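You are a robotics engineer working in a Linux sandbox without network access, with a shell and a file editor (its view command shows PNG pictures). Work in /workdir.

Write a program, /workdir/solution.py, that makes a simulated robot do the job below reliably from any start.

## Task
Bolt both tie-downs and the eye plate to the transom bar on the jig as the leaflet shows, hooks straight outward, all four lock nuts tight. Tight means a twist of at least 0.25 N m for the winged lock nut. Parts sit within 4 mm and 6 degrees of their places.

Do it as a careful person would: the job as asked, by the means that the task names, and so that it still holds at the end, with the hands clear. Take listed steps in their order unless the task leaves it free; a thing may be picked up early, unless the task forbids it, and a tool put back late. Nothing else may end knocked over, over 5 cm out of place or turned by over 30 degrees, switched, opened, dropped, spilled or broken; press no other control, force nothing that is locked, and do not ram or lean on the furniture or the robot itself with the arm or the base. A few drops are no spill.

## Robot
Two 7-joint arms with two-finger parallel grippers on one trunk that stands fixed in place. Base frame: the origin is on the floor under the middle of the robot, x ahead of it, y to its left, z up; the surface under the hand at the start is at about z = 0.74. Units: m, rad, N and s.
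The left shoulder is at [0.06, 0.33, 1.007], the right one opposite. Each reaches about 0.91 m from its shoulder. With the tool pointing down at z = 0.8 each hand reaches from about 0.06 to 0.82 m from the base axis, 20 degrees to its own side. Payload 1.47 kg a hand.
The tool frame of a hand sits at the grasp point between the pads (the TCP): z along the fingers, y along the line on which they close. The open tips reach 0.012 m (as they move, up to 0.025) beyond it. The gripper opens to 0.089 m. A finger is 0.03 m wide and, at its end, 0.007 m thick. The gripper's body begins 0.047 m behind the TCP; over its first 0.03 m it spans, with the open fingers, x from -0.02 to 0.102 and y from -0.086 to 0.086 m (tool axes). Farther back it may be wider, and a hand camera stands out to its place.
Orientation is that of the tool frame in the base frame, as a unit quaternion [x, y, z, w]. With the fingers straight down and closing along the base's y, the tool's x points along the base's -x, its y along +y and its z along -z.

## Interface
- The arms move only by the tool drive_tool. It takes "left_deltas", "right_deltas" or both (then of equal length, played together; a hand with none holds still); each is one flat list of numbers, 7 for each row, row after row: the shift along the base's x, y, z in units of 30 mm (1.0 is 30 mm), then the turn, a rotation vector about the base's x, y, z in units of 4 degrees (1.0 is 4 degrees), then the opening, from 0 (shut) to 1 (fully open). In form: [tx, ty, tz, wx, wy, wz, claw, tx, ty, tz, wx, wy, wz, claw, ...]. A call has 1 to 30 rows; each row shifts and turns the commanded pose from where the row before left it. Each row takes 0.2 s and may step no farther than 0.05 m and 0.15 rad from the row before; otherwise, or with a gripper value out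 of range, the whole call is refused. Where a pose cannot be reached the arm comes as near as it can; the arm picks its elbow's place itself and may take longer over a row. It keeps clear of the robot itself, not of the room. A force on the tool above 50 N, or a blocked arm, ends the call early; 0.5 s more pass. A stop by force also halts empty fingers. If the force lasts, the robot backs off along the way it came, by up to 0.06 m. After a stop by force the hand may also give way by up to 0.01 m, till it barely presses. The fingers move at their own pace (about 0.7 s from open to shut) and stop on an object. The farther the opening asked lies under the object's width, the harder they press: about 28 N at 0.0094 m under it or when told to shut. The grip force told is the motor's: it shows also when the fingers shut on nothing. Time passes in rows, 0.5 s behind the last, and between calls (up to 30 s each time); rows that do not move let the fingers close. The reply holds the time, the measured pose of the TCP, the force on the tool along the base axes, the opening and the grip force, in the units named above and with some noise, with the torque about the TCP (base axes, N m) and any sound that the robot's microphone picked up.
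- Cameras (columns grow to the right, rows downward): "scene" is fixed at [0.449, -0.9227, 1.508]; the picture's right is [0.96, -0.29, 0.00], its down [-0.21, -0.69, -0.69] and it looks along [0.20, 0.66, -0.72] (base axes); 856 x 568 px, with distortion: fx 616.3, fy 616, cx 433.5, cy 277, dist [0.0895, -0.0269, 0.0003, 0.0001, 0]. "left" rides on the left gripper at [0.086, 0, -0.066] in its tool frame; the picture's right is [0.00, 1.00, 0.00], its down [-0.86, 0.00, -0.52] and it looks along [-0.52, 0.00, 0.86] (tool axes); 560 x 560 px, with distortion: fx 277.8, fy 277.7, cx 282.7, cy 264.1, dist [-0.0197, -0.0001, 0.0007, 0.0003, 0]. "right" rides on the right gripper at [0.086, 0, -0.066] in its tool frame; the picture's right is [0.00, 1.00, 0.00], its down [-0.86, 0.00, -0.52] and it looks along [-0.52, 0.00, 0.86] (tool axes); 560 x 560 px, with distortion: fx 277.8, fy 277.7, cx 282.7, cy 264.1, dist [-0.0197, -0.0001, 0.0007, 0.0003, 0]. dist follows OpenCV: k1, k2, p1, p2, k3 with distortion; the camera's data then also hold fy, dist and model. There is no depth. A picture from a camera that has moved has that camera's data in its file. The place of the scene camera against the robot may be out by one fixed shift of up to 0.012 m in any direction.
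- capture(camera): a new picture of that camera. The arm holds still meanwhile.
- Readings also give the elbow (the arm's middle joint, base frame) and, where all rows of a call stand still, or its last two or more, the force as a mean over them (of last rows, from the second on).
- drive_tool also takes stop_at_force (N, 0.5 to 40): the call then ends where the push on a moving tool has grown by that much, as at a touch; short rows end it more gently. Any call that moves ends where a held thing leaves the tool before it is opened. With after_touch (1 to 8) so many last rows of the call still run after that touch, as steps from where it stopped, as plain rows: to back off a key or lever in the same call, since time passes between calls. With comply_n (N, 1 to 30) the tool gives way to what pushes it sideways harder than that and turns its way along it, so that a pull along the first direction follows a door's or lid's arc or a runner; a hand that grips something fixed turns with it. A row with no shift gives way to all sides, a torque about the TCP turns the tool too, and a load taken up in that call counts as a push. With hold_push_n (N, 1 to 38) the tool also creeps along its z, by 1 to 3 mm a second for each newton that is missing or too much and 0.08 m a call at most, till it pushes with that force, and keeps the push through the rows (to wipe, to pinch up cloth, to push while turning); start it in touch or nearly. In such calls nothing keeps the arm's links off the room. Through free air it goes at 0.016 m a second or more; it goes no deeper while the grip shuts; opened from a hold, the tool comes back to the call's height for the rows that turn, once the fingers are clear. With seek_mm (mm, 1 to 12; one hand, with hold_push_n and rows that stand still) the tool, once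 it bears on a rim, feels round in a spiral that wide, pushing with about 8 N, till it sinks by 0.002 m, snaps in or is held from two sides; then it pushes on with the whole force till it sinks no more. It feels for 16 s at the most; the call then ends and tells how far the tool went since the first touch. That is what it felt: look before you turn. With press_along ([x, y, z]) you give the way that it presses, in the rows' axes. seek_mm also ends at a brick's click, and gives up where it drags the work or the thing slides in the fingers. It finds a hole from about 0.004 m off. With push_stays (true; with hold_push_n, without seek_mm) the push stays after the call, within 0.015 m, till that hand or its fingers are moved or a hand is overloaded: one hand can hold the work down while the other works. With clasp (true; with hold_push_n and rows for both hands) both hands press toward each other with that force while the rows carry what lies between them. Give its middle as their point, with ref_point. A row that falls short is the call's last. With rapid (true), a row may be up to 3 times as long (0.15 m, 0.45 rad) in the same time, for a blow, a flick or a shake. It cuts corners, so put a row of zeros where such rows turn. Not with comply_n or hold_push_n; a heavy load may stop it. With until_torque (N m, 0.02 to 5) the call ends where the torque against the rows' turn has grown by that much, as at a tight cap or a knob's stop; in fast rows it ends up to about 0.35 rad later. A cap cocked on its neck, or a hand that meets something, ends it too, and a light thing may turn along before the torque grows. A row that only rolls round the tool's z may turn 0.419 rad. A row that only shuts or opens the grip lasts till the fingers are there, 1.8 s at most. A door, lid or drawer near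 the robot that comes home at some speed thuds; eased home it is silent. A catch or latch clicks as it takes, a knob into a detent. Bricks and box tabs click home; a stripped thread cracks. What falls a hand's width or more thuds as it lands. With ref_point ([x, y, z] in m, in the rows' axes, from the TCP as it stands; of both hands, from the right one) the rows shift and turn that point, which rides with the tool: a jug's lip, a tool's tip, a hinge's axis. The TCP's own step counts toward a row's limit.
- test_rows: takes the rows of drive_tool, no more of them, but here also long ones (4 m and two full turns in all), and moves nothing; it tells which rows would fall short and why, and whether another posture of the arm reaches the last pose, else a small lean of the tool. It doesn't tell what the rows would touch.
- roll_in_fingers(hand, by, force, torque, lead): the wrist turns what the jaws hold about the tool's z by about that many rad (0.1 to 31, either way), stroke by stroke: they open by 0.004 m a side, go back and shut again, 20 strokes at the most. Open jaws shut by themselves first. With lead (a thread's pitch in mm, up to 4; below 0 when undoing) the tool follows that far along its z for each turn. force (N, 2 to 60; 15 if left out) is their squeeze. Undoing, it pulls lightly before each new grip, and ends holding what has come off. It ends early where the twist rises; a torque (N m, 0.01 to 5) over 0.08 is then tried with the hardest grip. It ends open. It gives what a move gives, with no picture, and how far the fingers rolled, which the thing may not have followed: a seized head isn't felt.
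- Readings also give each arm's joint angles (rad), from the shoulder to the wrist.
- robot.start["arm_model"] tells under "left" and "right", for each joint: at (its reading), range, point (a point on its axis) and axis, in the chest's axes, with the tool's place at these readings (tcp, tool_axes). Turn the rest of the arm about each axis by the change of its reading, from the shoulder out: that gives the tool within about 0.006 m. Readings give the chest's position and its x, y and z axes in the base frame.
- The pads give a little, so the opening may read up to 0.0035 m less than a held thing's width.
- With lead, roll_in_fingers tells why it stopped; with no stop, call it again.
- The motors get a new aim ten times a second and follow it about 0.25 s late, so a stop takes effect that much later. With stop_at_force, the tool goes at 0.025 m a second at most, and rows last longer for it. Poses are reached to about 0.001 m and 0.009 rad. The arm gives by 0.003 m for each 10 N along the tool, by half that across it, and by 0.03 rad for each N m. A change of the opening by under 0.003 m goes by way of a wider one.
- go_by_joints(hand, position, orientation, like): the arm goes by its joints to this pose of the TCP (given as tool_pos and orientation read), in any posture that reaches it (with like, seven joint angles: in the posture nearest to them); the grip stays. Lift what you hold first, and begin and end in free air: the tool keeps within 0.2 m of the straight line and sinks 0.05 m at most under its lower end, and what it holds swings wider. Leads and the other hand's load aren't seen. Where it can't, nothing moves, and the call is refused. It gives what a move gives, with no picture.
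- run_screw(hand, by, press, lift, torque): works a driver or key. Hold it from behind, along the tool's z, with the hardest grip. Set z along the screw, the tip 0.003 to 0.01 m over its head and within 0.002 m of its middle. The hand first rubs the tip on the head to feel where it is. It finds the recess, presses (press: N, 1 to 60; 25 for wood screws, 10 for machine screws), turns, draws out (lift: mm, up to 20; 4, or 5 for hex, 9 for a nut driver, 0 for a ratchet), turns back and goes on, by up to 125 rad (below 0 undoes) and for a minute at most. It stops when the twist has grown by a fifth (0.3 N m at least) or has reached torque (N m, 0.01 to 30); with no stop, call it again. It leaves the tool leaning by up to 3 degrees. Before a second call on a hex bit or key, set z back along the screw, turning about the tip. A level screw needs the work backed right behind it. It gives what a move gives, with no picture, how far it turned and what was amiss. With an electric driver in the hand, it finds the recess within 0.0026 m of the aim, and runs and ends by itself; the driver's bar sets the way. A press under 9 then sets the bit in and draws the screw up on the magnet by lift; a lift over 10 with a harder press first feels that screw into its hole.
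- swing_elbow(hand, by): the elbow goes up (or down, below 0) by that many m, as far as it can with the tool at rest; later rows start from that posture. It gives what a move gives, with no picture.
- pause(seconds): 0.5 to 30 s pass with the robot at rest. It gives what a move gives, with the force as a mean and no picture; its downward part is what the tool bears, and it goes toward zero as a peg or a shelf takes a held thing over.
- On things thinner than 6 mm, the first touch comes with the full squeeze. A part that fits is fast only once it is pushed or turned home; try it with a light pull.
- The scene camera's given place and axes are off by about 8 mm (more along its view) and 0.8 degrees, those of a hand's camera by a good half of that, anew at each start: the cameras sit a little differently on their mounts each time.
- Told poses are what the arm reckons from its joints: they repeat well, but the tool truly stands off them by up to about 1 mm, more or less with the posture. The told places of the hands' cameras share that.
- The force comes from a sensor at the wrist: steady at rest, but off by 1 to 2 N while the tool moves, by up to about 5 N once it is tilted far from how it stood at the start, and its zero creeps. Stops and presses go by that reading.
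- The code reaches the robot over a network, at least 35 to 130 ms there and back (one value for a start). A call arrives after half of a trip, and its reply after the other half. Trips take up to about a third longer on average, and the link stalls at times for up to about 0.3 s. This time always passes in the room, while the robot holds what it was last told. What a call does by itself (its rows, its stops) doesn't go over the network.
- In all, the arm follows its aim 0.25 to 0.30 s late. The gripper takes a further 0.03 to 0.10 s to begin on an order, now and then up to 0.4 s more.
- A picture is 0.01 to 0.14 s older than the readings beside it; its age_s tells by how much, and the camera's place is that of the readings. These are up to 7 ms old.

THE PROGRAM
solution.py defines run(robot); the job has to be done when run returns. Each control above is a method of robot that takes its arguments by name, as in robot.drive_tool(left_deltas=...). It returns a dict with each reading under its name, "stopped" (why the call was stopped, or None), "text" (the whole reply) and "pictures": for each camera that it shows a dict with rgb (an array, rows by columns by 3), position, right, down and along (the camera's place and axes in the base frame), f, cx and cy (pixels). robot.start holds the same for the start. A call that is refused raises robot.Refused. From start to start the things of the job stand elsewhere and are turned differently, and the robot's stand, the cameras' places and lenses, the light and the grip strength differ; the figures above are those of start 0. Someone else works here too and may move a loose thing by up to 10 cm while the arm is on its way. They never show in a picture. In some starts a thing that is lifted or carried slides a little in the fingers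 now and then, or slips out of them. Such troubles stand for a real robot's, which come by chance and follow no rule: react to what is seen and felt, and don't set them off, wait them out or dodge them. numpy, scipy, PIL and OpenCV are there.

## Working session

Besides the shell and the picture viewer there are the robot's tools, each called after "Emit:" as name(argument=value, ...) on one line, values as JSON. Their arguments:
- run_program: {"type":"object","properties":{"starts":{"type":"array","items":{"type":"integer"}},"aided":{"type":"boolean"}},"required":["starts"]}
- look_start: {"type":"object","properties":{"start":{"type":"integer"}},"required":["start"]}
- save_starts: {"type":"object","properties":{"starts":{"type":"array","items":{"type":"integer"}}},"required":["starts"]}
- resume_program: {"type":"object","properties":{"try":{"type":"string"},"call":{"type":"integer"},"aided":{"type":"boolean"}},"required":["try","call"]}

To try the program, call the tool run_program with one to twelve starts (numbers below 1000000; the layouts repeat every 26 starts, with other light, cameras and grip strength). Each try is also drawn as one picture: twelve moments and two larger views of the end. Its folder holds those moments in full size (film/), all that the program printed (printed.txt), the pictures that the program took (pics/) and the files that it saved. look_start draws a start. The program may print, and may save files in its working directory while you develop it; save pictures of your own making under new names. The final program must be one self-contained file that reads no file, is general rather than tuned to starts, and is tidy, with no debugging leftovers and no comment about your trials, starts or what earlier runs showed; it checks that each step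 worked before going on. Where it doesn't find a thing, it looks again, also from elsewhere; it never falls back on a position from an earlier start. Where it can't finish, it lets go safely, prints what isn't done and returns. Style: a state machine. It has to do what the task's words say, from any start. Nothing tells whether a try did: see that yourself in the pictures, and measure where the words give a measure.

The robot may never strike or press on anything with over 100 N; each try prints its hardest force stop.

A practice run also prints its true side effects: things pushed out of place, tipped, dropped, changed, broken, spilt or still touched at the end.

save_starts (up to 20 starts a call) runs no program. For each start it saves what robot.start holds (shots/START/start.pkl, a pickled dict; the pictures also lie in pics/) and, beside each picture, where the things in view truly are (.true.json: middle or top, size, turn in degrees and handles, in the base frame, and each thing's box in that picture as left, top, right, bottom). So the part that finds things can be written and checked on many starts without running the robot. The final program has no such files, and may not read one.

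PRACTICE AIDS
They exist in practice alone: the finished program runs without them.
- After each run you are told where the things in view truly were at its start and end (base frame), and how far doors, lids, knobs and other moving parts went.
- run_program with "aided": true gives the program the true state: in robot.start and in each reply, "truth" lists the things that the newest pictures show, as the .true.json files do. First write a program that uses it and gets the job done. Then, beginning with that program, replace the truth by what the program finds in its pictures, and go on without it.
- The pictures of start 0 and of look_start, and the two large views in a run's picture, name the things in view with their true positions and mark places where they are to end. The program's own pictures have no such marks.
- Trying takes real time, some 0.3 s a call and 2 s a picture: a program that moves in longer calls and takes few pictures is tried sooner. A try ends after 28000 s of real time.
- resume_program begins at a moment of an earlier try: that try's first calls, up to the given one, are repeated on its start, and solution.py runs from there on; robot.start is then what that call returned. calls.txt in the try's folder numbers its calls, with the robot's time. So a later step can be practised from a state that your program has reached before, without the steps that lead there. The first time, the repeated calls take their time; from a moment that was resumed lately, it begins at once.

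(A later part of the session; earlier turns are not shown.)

```bash
cd /workdir; cat p.out | cut -c1-330; echo; tail -22 runs/029_start151/log.txt | cut -c1-250
```

```text
 1 | bol [eye]r0:1>[win]r45:9>[bar]lD45:14>l20:0 l20:0 l20:0 r20:0 | wid l20:0 l20:1 l20:1 l30:2 | bar r28:6 | eye r20:0 | tie l20:1 r0:3>r0:2 | gol r20:3 r20:3 l20:3 r20:3 | win r0:1 r0:2 l0:3 r20:4 30s
 0 | bol [win]r20:3>[bar]r35/15:11>l20:0 l20:0 r20:0 r20:0 | wid r20:0 r20:0 l20:1 l20:1 | bar r28:3 | eye r30:1 | tie l0:2 r30:4>r0:2 | gol l20:3 l20:3 r20:3 r20:3 | win r0:1 r10:2 r10:2 r30:7>r0:1 33s
 3 | bol [eye]r20:2>[bar]rD45:27>[bar]r20/15:8>l20:0 r20:0 r20:0 r20:0 | wid r20:0 l20:1 r30:1 l30:1 | bar r20:1 | eye r20:0 | tie r10:1 l10/8:5>l30:2 | gol r20:3 r20:3 r20:3 r20:3 | win r0:1 r10:2 r20:3 r15:8>l20:4 27s
 2 | bol [tie]l0:3>[bar]rD45:10>r20:0 r20:0 r20:0 r20:0 | wid r20:0 r20:0 l20:0 l20:1 | bar l28:2 | eye r30:3 | tie l0:1 r20:4>r0:2 | gol r20:3 l20:3 l20:3 r20:3 | win r0:1 r0:2 r10:2 r20:6 30s
 4 | bol [win]r30:4>[win]r0:2>[bar]l20/15:8>l20:0 l20:0 l20:0 l20:0 | wid l20:0 l20:0 l20:1 l20:1 | bar l20:1 | eye r20:0 | tie l10:1 r40:5>r0:1 | gol l20:3 l20:3 l20:3 l20:3 | win r0:1 r10:2 l10:3 l45:6>l0:1 36s
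 5 | bol [win]r0:1>[bar]r20/15:8>l20:0 l20:0 r20:0 r20:0 | wid r20:0 r20:0 r20:0 l20:0 | bar r0:1 | eye r30:3 | tie l10:3>l10:2 r20:4>r0:2 | gol l20:3 r20:3 r20:3 r20:3 | win r0:1 r0:1 r10:2 r20:5 37s
 7 | bol [win]r0:3>[bar]r28/15:8>r20:0 r20:0 l20:0 l20:0 | wid l20:0 l20:1 r20:1 l20:1 | bar r10:1 | eye r20:1 | tie l0:1 r20:3>r0:2 | gol r20:3 l20:3 r20:3 r20:3 | win r0:2 r0:2 l0:2 l30:8>r10:2 44s
 6 | bol [win]r0:1>[bar]rD45:17>r20:0 r20:0 r20:0 r20:0 | wid l20:0 l20:1 r20:1 l20:1 | bar l28:3 | eye r20:0 | tie l0:2 r10:3>r0:2 | gol r20:3 l20:3 l20:3 r20:3 | win r0:1 r0:1 r10:3 l10:5 53s
 9 | bol [tie]l10/8:7>[win]r15:5>[bar]rD45:13>r20:0 r20:0 r20:0 r20:0 | wid l20:0 l20:1 l30:2 l40:2 | bar l28:2 | eye r10:1 | tie l0:1 r20:4>r0:2 | gol r20:3 l20:3 l20:3 r20:3 | win r0:2 r0:2 l0:2 l20:4 224s
 8 | bol [tie]l0:3>[win]r0:1>[win]r0:2>[win]r0:1>[bar]lD45:12>r20:0 r20:0 r20:0 r20:0 | wid r20:0 l20:1 l20:1 r20:0 | bar r28:4 | eye r30:5 | tie l0:1 r20:4>r0:2 | gol l20:3 l20:3 r20:3 r20:3 | win r0:1 r0:1 r10:2 r20:4 261s
10 | bol l20:0 l20:0 r20:0 r20:0 | wid r20:0 r20:0 l20:1 l20:1 | bar r28/6:8 | eye r30:3 | tie r10:2 l30:4>l0:2 | gol r20:3 r20:3 r20:3 r20:3 | win r0:2 r10:2 r10:2 r0:5 79s
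12 | bol [win]r0:3>[bar]lD45:17>r20:0 r20:0 r20:0 l20:0 | wid l20:0 l20:0 l20:0 l20:0 | bar l28:7 | eye r20:1 | tie r20:3>r0:2 l30:7>l0:2 | gol l20:3 l20:3 l20:3 l20:3 | win l0:1 r0:2 l10:2 r10:3 61s
11 | bol [gol]r20:1>[win]r0:1>[win]r10:3>[bar]rD45:13>r20:0 r20:0 r20:0 r20:0 | wid r20:0 l20:0 l20:1 r20:0 | bar l28:2 | eye r15:2>r20:0 | tie l0:1 r20:4>r0:2 | gol l20:3 r20:3 r20:3 r30:4 | win r0:1 r0:2 r20:4 r15:5>l0:1 116s
13 | bol [bar]rD45:41>[tie]r20:11>[bar]r20/15:10>r20:0 r20:0 r20:0 l20:0 | wid l20:0 l20:1 r30:1 l40:2 | bar r28:2 | eye r20:1 | tie r30:4 l30:4 | gol l20:3 r20:3 r20:3 r20:3 | win r10:2 r20:4 r0:5>l20:3 r45:7>r10:2 44s
14 | bol [tie]r0:5>[tie]l10:2>[win]r0:3>[bar]r35/15:11>r20:0 l20:0 l20:0 r20:0 | wid l20:0 l20:1 l20:1 r30:2 | bar r10:1 | eye r20:1 | tie l0:1 r0:3 | gol r20:3 r20:3 r20:3 r20:3 | win r0:2 l0:3 r10:3 l45:7>r0:1 74s
15 | bol [eye]r20:2>[bar]rD45:29>[bar]r20/15:9>l20:0 r20:0 r20:0 r20:0 | wid r20:0 r20:0 l20:0 r30:1 | bar r28:2 | eye r20:0 | tie r10:3>r0:3 l10:4>l30:2 | gol r20:3 r20:3 r20:3 r20:3 | win r0:1 r10:2 r20:6 r45:11>r20:3 59s
16 | bol r20:0 r20:0 r20:0 l20:0 | wid l20:0 l20:0 l20:1 l20:1 | bar l35/6:9 | eye r15:1>r20:0 | tie r0:2 l0:2 | gol l20:3 l20:3 l20:3 l20:3 | win r0:2 r20:6 r45:9>r10:2 r20:5>l0:1 37s
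17 | bol [tie]l0:7>[bar]rD45:13>r20:0 r20:0 r20:0 r20:0 | wid r20:0 l20:0 l20:1 r30:2 | bar l28:6 | eye r20:0 | tie l0:1 r10:3>r0:2 | gol l20:3 l20:3 r20:3 r20:3 | win r0:1 r0:1 l20:3 r15:7>r0:1 54s
18 | bol [eye]r20:1>[win]r0:2>[bar]lD45:14>r20:0 r20:0 r20:0 r20:0 | wid l20:0 l20:1 l30:1 l40:2 | bar r28:6 | eye r20:0 | tie r30:7>r0:3 l20/28:10>l20:1 | gol l20:3 r20:3 r30:4 r30:5 | win l0:1 r10:2 r10:2 r0:2 62s
20 | bol [win]l0:4>r20:0 r20:0 r20:0 l20:0 | wid l20:0 l20:0 l20:1 l20:1 | bar l35/6:6 | eye r20:0 | tie l30:2 r40:3 | gol l20:3 l20:3 r20:3 l20:3 | win r0:1 l0:1 l0:1 r10:2 33s
19 | bol [eye]r0:4>[win]r0:1>[win]r20:4>[bar]r28/15:8>r20:0 r20:0 r20:0 r20:0 | wid r20:0 r20:0 l20:0 l20:1 | bar r0:1 | eye r20:0 | tie l40:3 r20:4>r0:2 | gol r20:3 l20:3 l20:3 r20:3 | win r0:1 r10:2 r10:2 l0:3 57s
22 | bol [tie]l0:3>[win]r0:2>[bar]r20/11:6>l20:0 l20:0 l20:0 r20:0 | wid r20:0 l20:0 l20:1 l20:1 | bar r20:1 | eye r40:3 | tie l0:1 r10:3>r0:2 | gol r20:3 r20:3 r20:3 r20:3 | win r0:2 r0:2 l0:2 r10:2 54s
21 | bol [win]r0:2>[bar]r35/15:19>l20:0 l20:0 r20:0 r20:0 | wid l20:0 r20:0 l20:0 r30:1 | bar r28:6 | eye r15:3>r20:0 | tie l10:1 r20:4>r0:2 | gol r20:3 r20:3 l20:3 l20:3 | win l10:2 r10:2 r20:4 r0:4>l20:3 61s
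23 | bol [tie]l10/8:6>[win]r0:1>[win]r0:2>[win]r10:3>[bar]rD45:14>r20:0 r20:0 r20:0 r20:0 | wid r20:0 l20:1 l20:1 r20:1 | bar r28:4 | eye r50:9>r20:0 | tie l0:1 r40:8>r0:1 | gol r20:3 r20:3 r20:3 r20:3 | win r0:1 r0:1 r0:2 r20:5 79s
24 | bol [eye]r20:1>[bar]rD45:29>[tie]r20/15:9>[bar]r10/15:10>r20:0 r20:0 r20:0 r20:0 | wid r20:0 r20:0 r20:0 r20:0 | bar r10:1 | eye r20:0 | tie r0:3 l0/8:5>l40:2 | gol r20:3 r20:3 r20:3 r20:3 | win r0:1 r0:1 r20:4 r20:4 77s
25 | bol [tie]l0:2>[eye]r0:1>[bar]rD45:13>l20:0 l20:0 l20:0 r20:0 | wid r20:0 l20:0 l20:1 l20:1 | bar r28:4 | eye r20:0 | tie l0:1 r0:3 | gol r20:3 l20:3 r20:3 r20:3 | win r0:1 l10:2 r10:3 r30:6>r0:1 42s

[34 65s]   candidate (638.7 -276.3 740.0 y174.4 t0.0) 0.81
[34 65s]   candidate (706.2 -236.3 740.0 y11.2 t0.0) 0.80
[34 65s]   candidate (576.2 -192.5 740.0 y45.0 t0.0) 0.74
[34 65s] ----- wing nut None right (0.0 0.0 29.5 y0.0 t0.0) 2.40 (605.4 -126.6 740.0 y-0.1 t0.0)
[37 94s] hover (705.8 -236.6 740.0 y13.5 t0.0) (706.9 -236.3 740.0 y13.6 t0.0) 0.92 TRUE?
[40 98s] down [-0.15  0.05 -0.4 ]
[41 99s] grip 17.60 17.00 [-0.1  0.2  0.4] 28.0
[41 99s] way out [0. 0. 0.]
[43 101s] lifted 17.60 TRUE?
[45 109s] set down (603.8 -126.0 740.0 y0.5 t0.2) [0.2 0.  0.3]
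[47 111s] ----- bar None right (-2.8 3.7 41.6 y10.3 t37.7) 19.34 (861.4 -226.6 740.0 y-0.1 t0.0)
[50 126s] hover (827.4 -26.7 740.0 y81.2 t0.0) (827.4 -26.1 740.0 y81.2 t0.0) 0.67 TRUE[-0.4  0.1  0. ] y-0.2 t0
[53 131s] down [-0.24 -0.38  0.23]
[54 132s] grip 54.80 53.68 [0.8 1.1 0.5] 27.7
[54 132s] way out [0. 0. 0.]
[56 134s] lifted 51.60 TRUE[-1.2 -0.   1. ] y0.7 t9
[57 141s] resync [ 19.18  -0.81 -21.6 ] [ 0.3   1.69 -0.1 ]
[58 142s]   stopped: stopped in row 3 (right hand): the force on the tool passed its limit at 50 N (the readings are from after the stop); the commanded pose is now the measured one
[58 142s] askew [ 0.06  1.03  0.11  1.15 -0.41  0.36  0.43] (859.4 -225.0 821.5 y0.1 t35.7) (858.1 -226.6 810.0 y-0.1 t35.4)
[61 152s] resync [ 5.78 -0.41 -8.43] [-0.1   0.13  0.01]
[62 154s] SETBACK SET_DOWN the right arm did not get to where it was sent
[64 156s] recover True (862.3 -226.1 771.9 y-0.1 t1.0) TRUE[-8.  -0.9 38.1] y0.1 t11
```

```bash
cd /workdir; cat src/b_arm.py src/i_moves.py
```

```text
# ---------------------------------------------------------------- the arms

FINGERS_DOWN = np.diag([1.0, -1.0, -1.0])
FULL_OPENING = 0.0888
CAMERA_PLACE = np.array([0.086, 0.0, -0.066])
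CAMERA_AXIS = np.array([-0.518, 0.0, 0.855])
CAMERA_DOWN = 31 * DEG
WRIST_BEHIND, WRIST_ASIDE = 0.247, 0.076
UPPER_ARM, FOREARM, FOREARM_KINK = 0.298, 0.351, 12.7 * DEG
UNDERSIDE = 0.048 * np.array([-UP] + [0.75 * unit(angle * DEG) - 0.66 * UP for angle in range(0, 360, 60)])


def attitude(heading, tilt=0.0, roll=0.0):
    """Tool axes with the camera's side toward heading; the fingers lean that way by tilt, and left by roll."""
    return yawed(heading) @ turn([roll, 0, 0]) @ turn([0, -tilt, 0]) @ FINGERS_DOWN


def lean_and_heading(axes):
    """Splits tool axes into a lean (a level rotation vector) and a heading."""
    normal = np.array([axes[1, 2], -axes[0, 2], 0.0])
    lean = normal / np.sinc(np.arccos(np.clip(-axes[2, 2], -1, 1)) / np.pi)
    return lean, bearing((turn(-lean) @ axes)[:, 0])


def backed(tool, distance):
    """The tool's pose, moved level against its heading."""
    return tool - distance * unit(lean_and_heading(tool.axes)[1])


def tip_reach(opening):
    """How far the finger tips stand beyond the TCP: the fingers swing on links."""
    return np.sqrt(0.055 ** 2 - (opening / 2 - 0.009) ** 2) - 0.030


@cache
def hand_hull(opening):
    """Points on the fingers, their links, the gripper's body and the camera, in the tool's frame."""
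    gap, tip = opening / 2, tip_reach(opening)
    knuckle = 0.059 + 0.66 * gap
    outline = [(gap, tip - 0.038), (gap, tip), (gap + 0.007, tip), (gap + 0.026, tip - 0.048), (knuckle, tip - 0.072),
               (knuckle, tip - 0.086)]
    profile = np.vstack([np.linspace(a, b, 1 + int(apart(a, b) / 0.006)) for a, b in zip(outline, outline[1:])])
    fingers = [(x, side * y, z) for x in np.linspace(-0.015, 0.015, 5) for side in (-1, 1) for y, z in profile]
    bodies = [block(28, 55, (-100, -47)), block(38, 52, (-150, -100)), block((28, 110), 18, (-85, -45)),
              block((-62, -28), 18, (-124, -82))]
    return np.vstack([fingers] + [fill(*bounds, 9.4 * MM) for bounds in bodies])


class Link:
    """The robot and its newest readings."""

    def __init__(self, robot):
        self.robot = robot
        self.now = robot.start

    def call(self, control, **arguments):
        try:
            reply = getattr(self.robot, control)(**arguments)
        except self.robot.Refused as refusal:
            raise Trouble(f"{control} was refused: {refusal}") from refusal
        if "time_s" in reply:
            self.now = reply
        return reply


class Arm:
    """One arm: its reach, its commanded pose, its moves and its camera."""

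    def __init__(self, link, side):
        self.link, self.side = link, side
        self.sign = 1 if side == "left" else -1
        self.shoulder = np.array(link.now["arm_model"][side]["point"][0]) + link.now["chest position"]
        self.camera = self.pose.inverse @ told_pose(link.now["pictures"][side])
        self.home = Pose(self.shoulder + [0.36, 0.14 * self.sign, 0.01], attitude(0.3 * self.sign, 0.2))
        self.mount = np.zeros(6)
        self.opening = FULL_OPENING
        self.aim = self.pose

    def reading(self, name):
        return np.array(self.link.now[f"{self.side}_{name}"], float)

    @property
    def pose(self):
        return Pose(self.reading("tool_pos"), Rotation.from_quat(self.reading("orientation")).as_matrix())

    @property
    def width(self):
        return float(self.reading("grip_width"))

    @property
    def holds(self):
        """Whether something keeps the fingers from closing as far as they were told."""
        return self.width > self.opening + 1.1 * MM

    @property
    def twist(self):
        """The torque against a clockwise turn about the tool's axis."""
        return -self.reading("wrist_torque") @ self.pose.axes[:, 2]

    @property
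    def askew(self):
        """Whether the elbow has wandered far to one side, or the wrist has rolled over."""
        joints = self.reading("joint angles")
        return abs(joints[2]) > 1.0 or abs(joints[4]) > 1.4 or joints[5] < 0

    def hull(self, pose, opening=None):
        """Points on the hand at this pose, and on the underside of the wrist and the forearm."""
        along, inward = pose.axes[:, 2], self.shoulder - pose.place
        aside = inward - along * (along @ inward)
        wrist = pose.place - WRIST_BEHIND * along + WRIST_ASIDE * aside / np.linalg.norm(aside)
        spine = np.vstack([np.linspace(pose.place - 0.18 * along, wrist, 4),
                           np.linspace(wrist, 0.6 * wrist + 0.4 * self.shoulder, 8)])
        return np.vstack([pose.carry(hand_hull(round(opening or max(self.opening, self.width), 3))),
                          (spine[:, None] + UNDERSIDE).reshape(-1, 3)])

    def outward(self, point):
        return bearing(point - self.shoulder)

    def spin(self, pose):
        """How far the wrist's last joint stands from its middle at this pose."""
        return wrap(lean_and_heading(pose.axes)[1] - self.outward(pose.place))

    def spare(self, pose):
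        """How much farther the arm could stretch at this pose."""
        offset = pose.place - WRIST_BEHIND * pose.axes[:, 2] - self.shoulder
        along = offset @ pose.axes[:, 2]
        return 0.644 - np.hypot(along, np.sqrt(np.abs((offset ** 2).sum(-1) - along ** 2)) - WRIST_ASIDE)

    def bend(self, pose):
        """How far the wrist is bent down at this pose; where it comes straight, it is apt to roll over."""
        along = pose.axes[:, 2]
        offset = pose.place - WRIST_BEHIND * along - self.shoulder
        level = np.hypot(offset[..., 0], offset[..., 1])
        pitch = np.arctan2(offset[..., :2] @ along[:2] / level, -along[2])
        out, up = level - WRIST_ASIDE * np.cos(pitch), offset[..., 2] - WRIST_ASIDE * np.sin(pitch)
        span = np.hypot(out, up)
        sag = np.arccos(np.clip((span ** 2 + FOREARM ** 2 - UPPER_ARM ** 2) / (2 * span * FOREARM), -1, 1))
        return np.arctan2(out, -up) - sag - FOREARM_KINK - pitch

    def within_reach(self, pose, spare=0.0):
        """The pose, drawn toward the shoulder as far as the arm's length asks."""
        for _ in range(3):
            pose = pose + unit(self.outward(pose.place)) * min(0.0, self.spare(pose) - spare)
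        return pose

    def go_by_joints(self, pose):
        """Goes to the pose in the posture with the elbow above the line to the hand."""
        like = [-self.sign * self.outward(pose.place), 0.3, 0.0, 1.8, 0.0, 0.8, self.sign * self.spin(pose)]
        self.link.call("go_by_joints", hand=self.side, position=pose.place.tolist(),
                       orientation=Rotation.from_matrix(pose.axes).as_quat().tolist(), like=[float(v) for v in like])
        self.aim = self.pose

    def line(self, start, end, step, swing=0.13):
        """Poses along a straight line; the wrist turns the way that keeps it off its end stop."""
        first, last = (np.append(lean_and_heading(pose.axes)[0], self.outward(pose.place) + self.spin(pose))
                       for pose in (start, end))
        change = last - first
        angle = np.linalg.norm(change[:3]) + abs(change[3])
        count = int(max(1, np.ceil(np.linalg.norm(end.place - start.place) / step), np.ceil(angle / swing)))
        poses = []
        for share in np.arange(1, count + 1) / count:
            blend = first + share * change
            pose = Pose(start.place + share * (end.place - start.place), turn(blend[:3]) @ attitude(blend[3]))
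            poses.append(self.within_reach(pose))
        return poses

    def follow(self, poses, **options):
        """Drives through the poses, one row each. Returns why the arm stopped early, or None."""
        for first in range(0, len(poses), 30):
            rows, aim = [], self.aim
            for pose in poses[first:first + 30]:
                rows += [*(pose.place - aim.place) / 0.03, *rotvec(pose.axes @ aim.axes.T) / (4 * DEG),
                         self.opening / FULL_OPENING]
                aim = pose
            options[f"{self.side}_deltas"] = [float(v) for v in rows]
            stopped = self.link.call("drive_tool", **options)["stopped"]
            self.aim = self.pose if stopped else aim
            if stopped and "left the tool" in stopped:
                raise Trouble("the part has slipped out of the fingers")
            if stopped:
                return stopped
        return None

    def move(self, *stations, step=0.04, rest=0, **options):
        """Goes through the stations in straight lines, then stands still for some rows."""
        poses = [self.aim]
        for station in stations:
            poses += self.line(poses[-1], station, step)
        return self.follow(poses[1:] + poses[-1:] * rest, **options)

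    def grip(self, opening):
        self.opening = float(np.clip(opening, 0.0, FULL_OPENING))
        self.follow([self.aim])

    def picture(self):
        reply = self.link.call("capture", camera=self.side)
        return View(reply["pictures"][self.side], self.mount, self.camera, self.width)


# ---------------------------------------------------------------- moves with an eye on the bench

CRUISE = TABLE + 0.08
SLIDE = 12 * MM


def camera_over(point, heading, height, tilt=CAMERA_DOWN):
    """The tool's pose that aims the camera at the point from that far away."""
    axes = attitude(heading, tilt)
    return Pose(point - axes @ (CAMERA_AXIS * height + CAMERA_PLACE), axes)


def gaze(arm, point, heading, height, tilt):
    """Like camera_over, with as much of the tilt as leaves the wrist bent."""
    while arm.bend(tool := camera_over(point, heading, height, tilt)) < 0.15 and tilt > 0:
        tilt -= 3 * DEG
    return tool


def travel(arm, goal, obstacles, load=np.zeros((0, 3))):
    """Goes over everything in between to the goal, or to as low above it as there is room. Returns whether it arrived.

    load holds a carried part's points in the tool's frame; room is left for it to slide down in the fingers.
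    """
    load = np.vstack([load, load - SLIDE * arm.aim.axes[2]])

    def hull(pose):
        return np.vstack([arm.hull(pose), pose.carry(load)])

    while obstacles.clearance(hull(arm.within_reach(goal))) < 4 * MM:
        goal = goal + 5 * MM * UP
    ends = [arm.aim, arm.within_reach(goal)]
    lows = [hull(pose)[:, 2].min() for pose in ends]
    floor = CRUISE if apart(arm.aim.place, goal.place) > 0.06 else min(lows)
    for height in floor + np.arange(0, 0.16, 0.015):
        up, over = (arm.within_reach(pose + max(0.0, height - low) * UP, 2 * MM) for pose, low in zip(ends, lows))
        if all(obstacles.clearance(hull(pose)) > 9 * MM for pose in arm.line(up, over, 0.015)):
            break
    poses = [arm.aim]
    for station in (up, over, ends[1]):
        if np.linalg.norm(station.place - poses[-1].place) > MM or station is over:
            poses += arm.line(poses[-1], station, 0.02 if station is not over else 0.04) + [station]
    if stopped := arm.follow(poses[1:] + [ends[1]] * 2):
        raise Trouble(f"the {arm.side} arm was stopped on its way: {stopped}")
    miss = arm.aim.inverse @ arm.pose
    if np.linalg.norm(miss.place) > 2.5 * MM or np.linalg.norm(rotvec(miss.axes)) > 0.7 * DEG:
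        dbg("resync", miss.place / MM, rotvec(miss.axes) / DEG)  #D
        arm.aim = arm.pose
        arm.move(ends[1], rest=3)
    arrived = np.linalg.norm(arm.pose.place - ends[1].place) < 6 * MM
    if not arrived:
        arm.aim = arm.pose
    return arrived


def way_out(arm, load, overhangs, obstacles):
    """The shortest level shift after which the hand and its load can rise past what hangs over the bench."""
    points = np.vstack([arm.hull(arm.aim), arm.aim.carry(load)])
    points = points[points[:, 2] < obstacles.top + 0.01]
    for distance, angle in product(np.arange(0, 0.111, 0.01), np.arange(0, 360, 30) * DEG):
        shift = distance * unit(angle)
        if overhangs.clearance(upward(points + shift)) > 2 * MM and (not distance or (
                arm.spare(arm.aim + shift) > 0
                and all(obstacles.clearance(points + share * shift) > 0 for share in np.arange(1, 6) / 5))):
            return shift
    raise Trouble("there is no way out from under the mounted parts")


def lower(arm, goal, force, step, point=None):
    """Comes down to the goal in stages, each of which makes up for what the joints' friction left over before.

    Given a point in the tool's frame, it goes on until that point stands right. Returns whether it touched.
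    """
    gap, correction = arm.aim.place[2] - goal.place[2], Pose((0, 0, 0))
    for left in np.array([5, 2.5, 0] + ([] if point is None else [-0.2, -0.4, -0.6])) * MM:
        target = goal + min(left, gap) * UP
        if arm.move(target @ correction, step=step, rest=1, stop_at_force=force):
            return True
        if point is not None:  #D
            dbg("  stage", left / MM, (arm.pose.carry(point) - target.carry(point)) / MM, rotvec(arm.pose.axes @ target.axes.T) / DEG)  #D
        if left <= 0 and (point is None or apart(arm.pose.carry(point), target.carry(point)) < 0.5 * MM):
            break
        if np.linalg.norm((correction @ arm.pose.inverse @ target).place) < 3.5 * MM:
            correction = correction @ arm.pose.inverse @ target
    return False


class Fork:
    """The half-open fingers as a loose wrench on a nut's wings. It leans outward as far as the arm's length asks.

    The headings of the fingers and of the wings count from the outward direction; the nut goes on as they fall.
    """
    GAP, WIDE_GAP, WING, LEAD = 11 * MM, 18 * MM, 4.3 * MM, 1.5875 * MM
    FIRST, LAST = 150 * DEG, -100 * DEG

    def __init__(self, arm, nut):
        self.arm, self.foot = arm, nut.place
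        self.outward = arm.outward(nut.place)
        self.heading, self.wings = arm.spin(arm.aim), nut.yaw - self.outward
        self.turns, self.zero, self.engaged = 0.0, 0.0, False
        for self.lean in np.arange(0, 26, 2) * DEG:
            if arm.spare(self.pose(0.0, False)) > 8 * MM:
                break

    @property
    def twist(self):
        return self.arm.twist - self.zero

    def pose(self, heading, engaged):
        """The tool's pose, with the finger tips between the hub and the wings' tops, or else above the wings."""
        axes = turn(-self.lean * unit(self.outward + np.pi / 2)) @ attitude(self.outward + heading)
        middle = self.foot + (18 * MM - self.turns * self.LEAD) * UP
        tips = -4 * MM + 8 * MM * self.lean if engaged else 8 * MM + 22 * MM * self.lean
        return Pose(middle - axes[:, 2] * (tips + tip_reach(self.GAP)), axes)

    def arc(self, end, step=0.41):
        headings = np.linspace(self.heading, end, 2 + int(abs(end - self.heading) / step))
        self.heading = end
        return [self.pose(heading, self.engaged) for heading in headings]

    def way_out(self):
        """The poses that take the fingers off the wings and above them."""
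        poses = self.arc(self.wings) if self.engaged else [self.arm.aim]
        self.arm.opening, self.engaged = self.WIDE_GAP, False
        return poses[1:] + self.arm.line(poses[-1], self.pose(self.heading, False), 0.02)

    def engage(self):
        """Goes back over the wings and down on them. Returns whether they have come between the fingers."""
        poses = self.way_out()
        self.wings = self.FIRST - (self.FIRST - self.wings) % np.pi
        poses += self.arc(self.wings)
        if stopped := self.arm.follow(poses + poses[-1:]):
            raise Trouble(f"the fingers were stopped above the nut: {stopped}")
        goal = self.pose(self.heading, True)
        self.arm.move(goal, step=4 * MM, stop_at_force=4)
        self.zero, self.engaged = self.arm.twist, self.arm.pose.place[2] < goal.place[2] + 3.5 * MM
        return self.engaged

    def turn_to(self, end, step, rest=0, **options):
        """Turns the nut along, and notes where its wings then stand. Returns why it stopped early, or None."""
        arm, poses = self.arm, self.arc(end, step)
        arm.opening = self.GAP
        stopped = arm.follow(poses + poses[-1:] * rest, **options)
        self.heading = arm.spin(arm.aim)
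        wings = min(self.wings, arm.spin(arm.pose) + (arm.width - self.WING) / 0.03)
        self.turns, self.wings = self.turns + (self.wings - wings) / (2 * np.pi), wings
        return stopped
```

```bash
cd /workdir/runs; echo 152; grep -n -m3 "left the tool" 029_start152/log.txt | cut -c1-300; n=$(grep -n -m1 "SETBACK RUN_DOWN\|SETBACK TIGHT" 029_start152/log.txt | cut -d: -f1); sed -n "$((n-8)),$((n+12))p" 029_start152/log.txt | cut -c1-200; echo 148;  n=$(grep -n -m1 "SETBACK TIGHT" 029_start148/log.txt | cut -d: -f1); sed -n "$((n-5)),$((n+12))p" 029_start148/log.txt | cut -c1-200; echo 141; n=$(grep -n -m1 "SETBACK RUN_DOWN" 029_start141/log.txt | cut -d: -f1); sed -n "$((n-4)),$((n+5))p" 029_start141/log.txt | cut -c1-200
```

```text
152
263:[399 707s]   stopped: stopped in row 8 (right hand): the held thing left the tool; the commanded pose is now the measured one
404:[623 1117s]   stopped: stopped in row 10 (right hand): the held thing left the tool; the commanded pose is now the measured one
446:[701 1286s]   stopped: stopped in row 5 (right hand): the held thing left the tool; the commanded pose is now the measured one
[602 1061s] stroke 2.66 False 0.03 -0.00 11.60 [ 0.7  0.1 -1.4] 0.00
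[605 1068s] stroke 3.16 False 0.05 -0.01 11.20 [ 0.7 -0.3 -0.9] 0.00
[608 1076s] stroke 3.66 False 0.04 -0.01 11.60 [ 0.2  0.2 -0.7] 0.00
[611 1084s] stroke 4.16 False 0.04 -0.00 12.00 [ 0.5 -0.5 -1.1] 0.00
[614 1091s] stroke 4.66 False 0.03 0.00 11.60 [ 0.7  0.  -1.2] 0.00
[617 1099s] stroke 5.16 False 0.04 0.00 12.00 [ 0.5 -0.3 -0.8] 0.00
[620 1109s] stroke 5.66 False 0.05 -0.01 11.20 [ 0.8 -0.1 -0.6] 0.00
[623 1117s]   stopped: stopped in row 10 (right hand): the held thing left the tool; the commanded pose is now the measured one
[623 1117s] SETBACK RUN_DOWN the part has slipped out of the fingers
[626 1120s] recover False (685.0 -113.3 814.1 y170.2 t0.3) TRUE?
[628 1128s] FORK MISS
[630 1131s] FORK MISS
[632 1135s] FORK MISS
[635 1139s]   stopped: stopped in row 1 (right hand): the torque grew by the amount asked; the commanded pose is now the measured one
[635 1139s] stroke 5.66 True 0.41 -0.00 6.40 [ 0.9  0.1 -0.5] 0.00
[636 1141s] tighten 5.66 12.94 -0.01 11.20 [ 0.5  0.1 -0.3]
[637 1143s] tighten 5.66 7.21 0.18 12.40 [ 0.5  0.2 -0.6]
[638 1145s] tighten 5.66 1.48 0.39 14.80 [ 0.7 -0.5 -0.2]
[639 1147s] tighten 5.66 -4.25 0.52 15.20 [ 0.7 -0.1 -0.5]
[639 1147s] TIGHT 5.66 0.52
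[640 1148s] ----- wing nut 0 right (0.0 0.0 29.5 y0.0 t0.0) 1.53 (684.7 -185.7 804.8 y50.0 t0.0)
148
[755 1421s] stroke 5.61 False 0.03 0.03 11.50 [ 0.1 -0.1 -0.7] 0.00
[758 1429s]   stopped: stopped in row 12 (left hand): the torque grew by the amount asked; the commanded pose is now the measured one
[758 1429s] stroke 5.81 True 0.07 0.02 9.20 [ 0.7 -0.5 -0.5] 0.00
[759 1430s] tighten 5.82 6.31 0.18 11.20 [ 2.2 -2.8 -0.5]
[760 1432s]   stopped: stopped in row 5 (left hand): the held thing left the tool; the commanded pose is now the measured one
[760 1432s] SETBACK TIGHTEN the part has slipped out of the fingers
[763 1435s] recover False (685.0 55.6 814.1 y-69.7 t0.3) TRUE?
[766 1441s]   stopped: stopped in row 7 (left hand): the torque grew by the amount asked; the commanded pose is now the measured one
[766 1441s] stroke 5.87 True 0.06 0.02 12.00 [ 0.7  0.  -0.3] 0.00
[767 1442s]   stopped: stopped in row 5 (left hand): the held thing left the tool; the commanded pose is now the measured one
[767 1442s] SETBACK TIGHTEN the part has slipped out of the fingers
[770 1445s] recover False (685.0 55.6 814.1 y-69.7 t0.3) TRUE?
[773 1450s]   stopped: stopped in row 6 (left hand): the torque grew by the amount asked; the commanded pose is now the measured one
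[773 1450s] stroke 5.88 True 0.13 0.02 13.70 [-0.5  1.  -0.4] 0.00
[774 1452s] tighten 5.88 -26.91 0.46 16.80 [-0.1  0.1 -0.1]
[774 1452s] TIGHT 5.88 0.46
[775 1453s] ----- wing nut 1 right (0.7 0.0 30.0 y0.0 t10.0) 2.65 (685.3 -113.0 804.8 y60.0 t0.0)
[780 1464s] hover (765.0 -401.4 740.0 y22.4 t0.0) (765.9 -401.3 740.0 y22.1 t0.0) 0.97 TRUE?
141
[679 1261s] twist [-0.39 -0.62  9.6 ] [-1.   0.4  2.9] 0.04
[681 1264s] pull [-0.09 -0.62  9.6 ] 0.00 [-0.7  0.7 -0.9]
[686 1273s] stroke 0.57 False 0.03 0.01 11.60 [-1.9 -0.1 -0.5] 0.00
[689 1281s]   stopped: stopped in row 10 (right hand): the held thing left the tool; the commanded pose is now the measured one
[689 1281s] SETBACK RUN_DOWN the part has slipped out of the fingers
[692 1284s] recover False (686.3 -113.4 814.4 y139.9 t0.3) TRUE?
[695 1291s] stroke 1.07 False 0.04 0.00 11.60 [-1.  -0.8 -0.2] 0.00
[698 1298s] stroke 1.57 False 0.05 0.00 11.60 [-1.2 -0.6 -0.5] 0.00
[701 1306s] stroke 2.08 False 0.04 -0.01 11.20 [-1.5 -0.4 -0.4] 0.00
[704 1313s] stroke 2.57 False 0.04 0.01 11.60 [-1.1 -0.7  0.1] 0.00
```

```bash
cd /workdir/runs; for s in 139 155 143 148 145 153 141 152; do echo == $s; awk '/-----/{p=($0~/gold washer [0-3]/)} p' 029_start$s/log.txt | grep -E -e "-----|lifted|in hand|seat|above|MISS" | cut -c1-120 | sed 's/gold washer//; s/\[[0-9]* [0-9]*s\]//' | paste -sd' ' | sed 's/ ----- /\n/g; s/  */ /g' | cut -c1-420; done
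```

```text
== 139

 3 right (0.8 -0.9 24.2 y-50.0 t20.0) 2.85 (685.9 54.8 802.8 y80.0 t0.0) lifted 23.20 TRUE[-0.9 0. -0.3] y1.6 t1 seat [ 3.48 -0.24 0. ] 0.70 in hand [-0.87 0.18 0. ] 0.32 0.67 above False [ 0.34 0.29 15.9 ] TRUE[0.3 0.1 0.3] y2.4 t1 MISS 13.60 seat [ 3.63 -0.06 0. ] 0.69 in hand [-0.17 0.25 0. ] 0.33 0.78 above False [-0.38 0.06 15.7 ] TRUE[ 0.8 0.2 -0.5] y3.0 t3 MISS 13.50 above False [ 1.73 1.25 15.41] TRUE[ 0.7 -0
== 155

 3 right (0.8 -0.9 24.2 y-50.0 t20.0) 2.83 (685.6 55.2 802.8 y80.0 t0.0) lifted 23.30 TRUE[-0. -0.7 0.1] y2.3 t0 seat [ 0.24 -0.21 0. ] 1.00 in hand [-3.37 0.06 0. ] 0.22 0.63 above False [-0.19 0.61 15.43] TRUE[ 0.4 0.4 -0.2] y3.6 t2 
 2 left (-0.2 -1.2 24.2 y-100.0 t20.0) 2.97 (685.6 -16.8 802.8 y70.0 t0.0) lifted 24.10 TRUE[ 0.1 -0.3 0.3] y-0.5 t2 seat [-0.7 0.94 0. ] 1.00 in hand [ 0.16 -1.14 0. ] 0.17 0.75 above False [-0. 0.12 15.59] TRUE[1.1 0.8 0.6] y-0.6 t2 
 1 right (1.1 -0.6 24.2 y-30.0 t20.0) 3.05 (685.6 -112.8 802.8 y50.0 t0.0) 
 0 right (-0.8 -0.9 24.2 y-130.0 t20.0) 3.13 (685.6 -184.8 802.8 y140.0 t0.0) lifted 23.30 TRUE[-0.3 0.5 0.7] y-2.1 t1 seat [ 0.09 -0.46 0. ] 1.00 in hand [-1.1 0.06 0. ] 0.43 0.61 above False [ 0.08 -0.23 15.11] TRUE[1.2 0.5 0.1] y-2.0 t0 MISS 10.90 seat [ 0.29 -0.36 0. ] 1.00 in hand [-0.26 -0.03 0. ] 0.22 0.62 above False [-0.28 -0.4 16.41] TRUE[1.4 0.6 0.8] y-3.0 t2 MISS 11.90 above False [ 2.31 0.63 15.52] TRUE[
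 1 right (0.6 -1.1 24.2 y-60.0 t20.0) 3.30 (685.6 -112.8 802.8 y80.0 t0.0) lifted 23.70 TRUE[-0.2 0.2 -0.2] y0.2 t1 seat [ 0.27 -0.77 0. ] 1.00 in hand [-1.03 -0.16 0. ] 0.29 0.50 above False [ 0. 0.43 15.88] TRUE[-0.9 0.2 0.3] y-6.7 t1
== 143

 3 left (-0.2 -1.2 24.2 y-100.0 t20.0) 2.95 (735.2 54.1 802.8 y80.0 t0.0) lifted 24.00 TRUE[-0.2 0.5 -0.2] y-0.7 t1 seat [ 0.34 -0.41 0. ] 1.00 in hand [-0.83 -0.46 0. ] 0.18 0.66 above False [-0.3 0.23 15.51] TRUE[1.8 1.1 0.7] y-0.1 t1 MISS 11.40 seat [ 0.43 -0.5 0. ] 1.00 in hand [ 0.02 -0.19 0. ] 0.23 0.56 above False [ 0.37 -0.21 16.5 ] TRUE[1. 0.6 0.7] y0.0 t1 MISS 12.10 above False [ 2.35 -0.66 15.6 ] TRUE[1. 1
 2 right (0.6 -1.1 24.2 y-60.0 t20.0) 2.96 (735.2 -17.9 802.8 y80.0 t0.0) lifted 23.50 TRUE[-0.2 -0.7 0. ] y-0.4 t1 seat [0.11 0.26 0. ] 1.00 in hand [-0.25 0.12 0. ] 0.12 0.71 above False [-0.84 0.42 15.91] TRUE[0.5 0.2 0.3] y0.0 t1 
 1 right (0.6 -1.1 24.2 y-60.0 t20.0) 2.96 (735.2 -113.9 802.8 y80.0 t0.0) lifted 23.50 TRUE[-0. 0.2 0.2] y-0.5 t2 seat [0.02 0.04 0. ] 1.00 in hand [-0.48 0.1 0. ] 0.17 0.80 above False [ 0.08 0.29 15.81] TRUE[ 0.7 -0.4 0.4] y-0.7 t1 
 0 right (1.1 -0.6 24.2 y-30.0 t20.0) 3.10 (735.2 -185.9 802.8 y40.0 t0.0) lifted 24.00 TRUE[ 0.5 -0. 0.2] y-0.6 t0 seat [0.11 0.11 0. ] 1.00 in hand [0.14 0.2 0. ] 0.18 0.69 above False [ 0.41 0.12 15.3 ] TRUE[ 0.3 -0.3 -0.1] y-0.7 t1
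== 148

 3 left (-1.2 -0.2 24.2 y-170.0 t20.0) 2.84 (685.3 55.0 802.8 y150.0 t0.0) lifted 24.00 TRUE[-0.3 -1.1 -0.1] y-0.8 t1 seat [-0.8 0.7 0. ] 1.00 in hand [ 0.74 -1.33 0. ] 0.15 0.68 above False [ 0.85 -0.14 15.6 ] TRUE[0.7 1.5 0.6] y-8.7 t2 
 2 right (0.6 -1.1 24.2 y-60.0 t20.0) 3.06 (685.3 -17.0 802.8 y90.0 t0.0) lifted 23.60 TRUE[-0.8 -0.5 -0.1] y0.2 t1 seat [0.71 0.09 0. ] 1.00 in hand [-0.79 0.02 0. ] 0.05 0.61 above False [ 0.29 -0.57 15.7 ] TRUE[-0.3 0.5 -0.5] y-0.0 t1 
 1 right (2.3 1.3 24.2 y-150.0 t30.0) 3.70 (685.3 -113.0 802.8 y-170.0 t0.0) lifted 24.00 TRUE[-0.9 0.7 -0.2] y0.7 t1 seat [0.94 0.07 0. ] 1.00 in hand [-1.02 0.16 0. ] 0.37 0.69 above False [-0.01 0.18 16.19] TRUE[-0.3 -0.2 0. ] y0.7 t1 MISS 11.09 seat [0.92 0.2 0. ] 1.00 in hand [-0.03 0.02 0. ] 0.28 0.74 above False [ 0.12 0.01 16.4 ] TRUE[-0.4 -0.2 -0.2] y1.1 t2 
 0 right (-1.7 2.0 24.2 y-50.0 t30.0) 4.91 (685.3 -185.0 802.8 y40.0 t0.0) lifted 23.60 TRUE[-1. -0.3 -0.2] y0.4 t1 seat [ 1.16 -0.1 0. ] 1.00 in hand [-1.06 -0.15 0. ] 0.44 0.71 above False [ 0.3 -0.9 15.1] TRUE[0.2 0. 0.1] y1.4 t1 MISS 12.11 seat [0.88 0. 0. ] 1.00 in hand [-0.03 0.12 0. ] 0.06 0.71 above False [ 0.09 0.09 16.81] TRUE[-0.3 -0.1 0.4] y1.6 t2
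== 145

 3 right (0.8 -0.9 24.2 y-50.0 t20.0) 2.81 (734.6 3.8 802.8 y79.9 t0.0) lifted 23.10 TRUE[ 1.2 -0.2 -0. ] y3.3 t0 seat [-0.62 -1.86 0. ] 0.69 in hand [1.15 0.14 0. ] 0.35 0.64 above False [ 0.23 -0.24 16.1 ] TRUE[0.8 0.3 0.1] y4.1 t0 MISS 11.50 seat [-0.45 -0.23 0. ] 1.00 in hand [0.37 0.36 0. ] 0.53 0.68 above False [-0.03 -0.32 16.1 ] TRUE[ 0.9 -0.3 0.1] y4.1 t0 
 2 right (1.1 -0.4 24.2 y-20.0 t20.0) 2.95 (734.5 -68.2 802.8 y39.9 t0.0) lifted 23.10 TRUE[ 0.7 -0.2 0.8] y-1.0 t2 seat [-0.27 -0. 0. ] 1.00 in hand [0.5 0.25 0. ] 0.29 0.67 above False [-0.43 0.21 16.2 ] TRUE[ 0.2 -0. -0. ] y-1.0 t1 
 1 right (1.1 -0.4 24.2 y-20.0 t20.0) 2.99 (734.4 -164.2 802.8 y29.9 t0.0) lifted 23.10 TRUE[0.6 0.1 0.4] y-1.3 t2 seat [-0.66 -0.13 0. ] 1.00 in hand [0.9 0.01 0. ] 0.67 0.50 above False [ 0.2 0.16 15.31] TRUE[ 0. -0.9 -0.1] y-1.1 t2 
 0 right (-0.2 -1.2 24.2 y-100.0 t20.0) 2.91 (734.4 -236.2 802.8 y109.9 t0.0) lifted 24.00 TRUE[-0.9 0.2 -0.6] y-1.8 t0 seat [-0.74 0.05 0. ] 1.00 in hand [-0.04 0.13 0. ] 0.45 0.63 above False [-0.45 0.67 16.41] TRUE[-0.2 -0.5 -0.2] y-1.1 t0
== 153

 3 right (0.9 -0.8 24.2 y-40.0 t20.0) 2.90 (685.0 4.1 802.8 y70.0 t0.0) lifted 24.50 TRUE[-0.1 0.6 0.2] y-0.3 t1 seat [ 0.42 -0.21 0. ] 1.00 in hand [ 0.38 -0.5 0. ] 0.60 0.65 above False [ 0.06 -0.03 15.8 ] TRUE[-1.5 0.2 -0.6] y0.0 t1 
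 0 right (-0.8 -0.9 24.2 y-130.0 t20.0) 2.97 (685.0 -235.9 802.8 y140.0 t0.0) lifted 23.40 TRUE[-1.6 1.5 0.2] y-1.1 t0 seat [ 0.15 -0.24 0. ] 1.00 in hand [ 0.02 -0.46 0. ] 0.40 0.55 above False [-0.18 -0.36 16.2 ] TRUE[-1. 0.5 0. ] y-1.0 t0 
 1 right (-0.6 -1.1 24.2 y-120.0 t20.0) 3.08 (685.0 -163.9 802.8 y130.0 t0.0) lifted 23.40 TRUE[-0.5 0.5 0.5] y0.7 t0 seat [ 0.13 -0.4 0. ] 1.00 in hand [ 0.66 -0.74 0. ] 0.17 0.46 above False [-0.31 0.12 15.5 ] TRUE[-1.9 1.2 -0.3] y1.2 t0 
 2 right (-0.6 -1.1 24.2 y-120.0 t20.0) 3.02 (685.0 -67.9 802.8 y140.0 t0.0) lifted 23.40 TRUE[-0.9 0.7 -0.2] y1.7 t0 seat [ 0.17 -0.21 0. ] 1.00 in hand [ 0.47 -0.3 0. ] 0.41 0.59 above False [-0.02 0.25 15. ] TRUE[-1.2 0.9 0.2] y2.1 t0
== 141

 3 left (-1.2 -0.2 24.2 y-170.0 t20.0) 2.81 (685.8 55.0 802.8 y149.9 t0.0) lifted 24.00 TRUE[-0.2 -0.7 0.4] y-0.6 t2 seat [-2.04 -0.54 0. ] 1.00 in hand [ 0.24 -0.21 0. ] 0.14 0.66 above False [ 0. 0.06 15.6 ] TRUE[0.3 0.5 0.6] y0.2 t2 
 0 right (-0.0 -4.7 29.7 y-90.0 t20.0) 3.06 (685.5 -185.0 802.8 y99.9 t0.0) 
 0 right (-0.8 -4.7 29.7 y-100.0 t20.0) 3.03 (685.5 -185.0 802.8 y109.9 t0.0) 
 0 right (-1.6 -4.5 29.7 y-110.0 t20.0) 3.05 (685.5 -185.0 802.8 y119.9 t0.0) lifted 23.20 TRUE[-1.9 -1.4 0.5] y-24.8 t0 seat [-0.31 0.34 0. ] 1.00 in hand [-0.83 -0.92 0. ] 0.27 0.47 above False [ 0.33 0. 15.21] TRUE[-1.6 0.6 -0. ] y-24.2 t0 
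 2 right (0.2 -1.2 24.2 y-80.0 t20.0) 3.20 (685.7 -17.0 802.8 y109.9 t0.0) lifted 24.00 TRUE[-0.7 -0.8 0.3] y-0.0 t2 seat [-0.08 0.89 0. ] 1.00 in hand [-0.56 -0.46 0. ] 0.22 0.66 above False [ 0.2 0.39 16.49] TRUE[-0.8 -0.3 -0.3] y0.1 t2 
 1 left (5.1 4.3 23.4 y-140.0 t40.0) 4.15 (685.6 -113.0 802.8 y79.9 t0.0) lifted 24.40 TRUE[ 0.4 -1. 0. ] y0.1 t2 seat [-1.95 0.3 0. ] 1.00 in hand [1.09 0.06 0. ] 0.13 1.00 above False [ 0.37 -0.13 16.85] TRUE[-0. -0.2 0.3] y-0.6 t2
== 152

 3 right (0.9 -0.8 24.2 y-40.0 t20.0) 2.80 (684.7 54.3 802.8 y70.0 t0.0) lifted 24.40 TRUE[-0.7 0.1 0.4] y0.2 t1 seat [ 0.86 -0.06 0. ] 0.68 in hand [ 0.23 -0.48 0. ] 0.40 0.66 above False [-0.8 -0.33 14.8 ] TRUE[-0.7 0.1 0.4] y0.2 t0 
 2 right (1.1 -0.4 24.2 y-20.0 t20.0) 2.93 (684.7 -17.7 802.8 y50.0 t0.0) 
 2 right (1.1 -0.6 24.2 y-30.0 t20.0) 2.92 (684.7 -17.7 802.8 y60.0 t0.0) lifted 24.00 TRUE[ 0.6 -0.9 -0.6] y-0.1 t1 seat [0.6 0.8 0. ] 1.00 in hand [ 0.75 -0.73 0. ] 0.37 0.47 above False [-0.52 -0.17 15.6 ] TRUE[-0.8 0.1 0.6] y0.1 t1 
 1 right (1.1 -0.4 24.2 y-20.0 t20.0) 2.96 (684.7 -113.7 802.8 y40.0 t0.0) lifted 23.20 TRUE[-0.1 -0.2 0.1] y-0.1 t1 seat [0.34 0.51 0. ] 1.00 in hand [ 0.08 -0.54 0. ] 0.39 0.72 above False [-0.08 -0.08 16.1 ] TRUE[0. 0.3 0.1] y0.1 t1 
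 0 right (-0.2 -1.2 24.2 y-100.0 t20.0) 2.89 (684.7 -185.7 802.8 y110.0 t0.0) lifted 24.00 TRUE[ 0.3 -0.5 0.3] y-0.3 t1 seat [ 0.47 -0.01 0. ] 0.88 in hand [ 0.25 -0.98 0. ] 0.24 0.57 above False [ 0.35 -0.36 16.3 ] TRUE[-0.6 1.1 -0.1] y-0.7 t1
```

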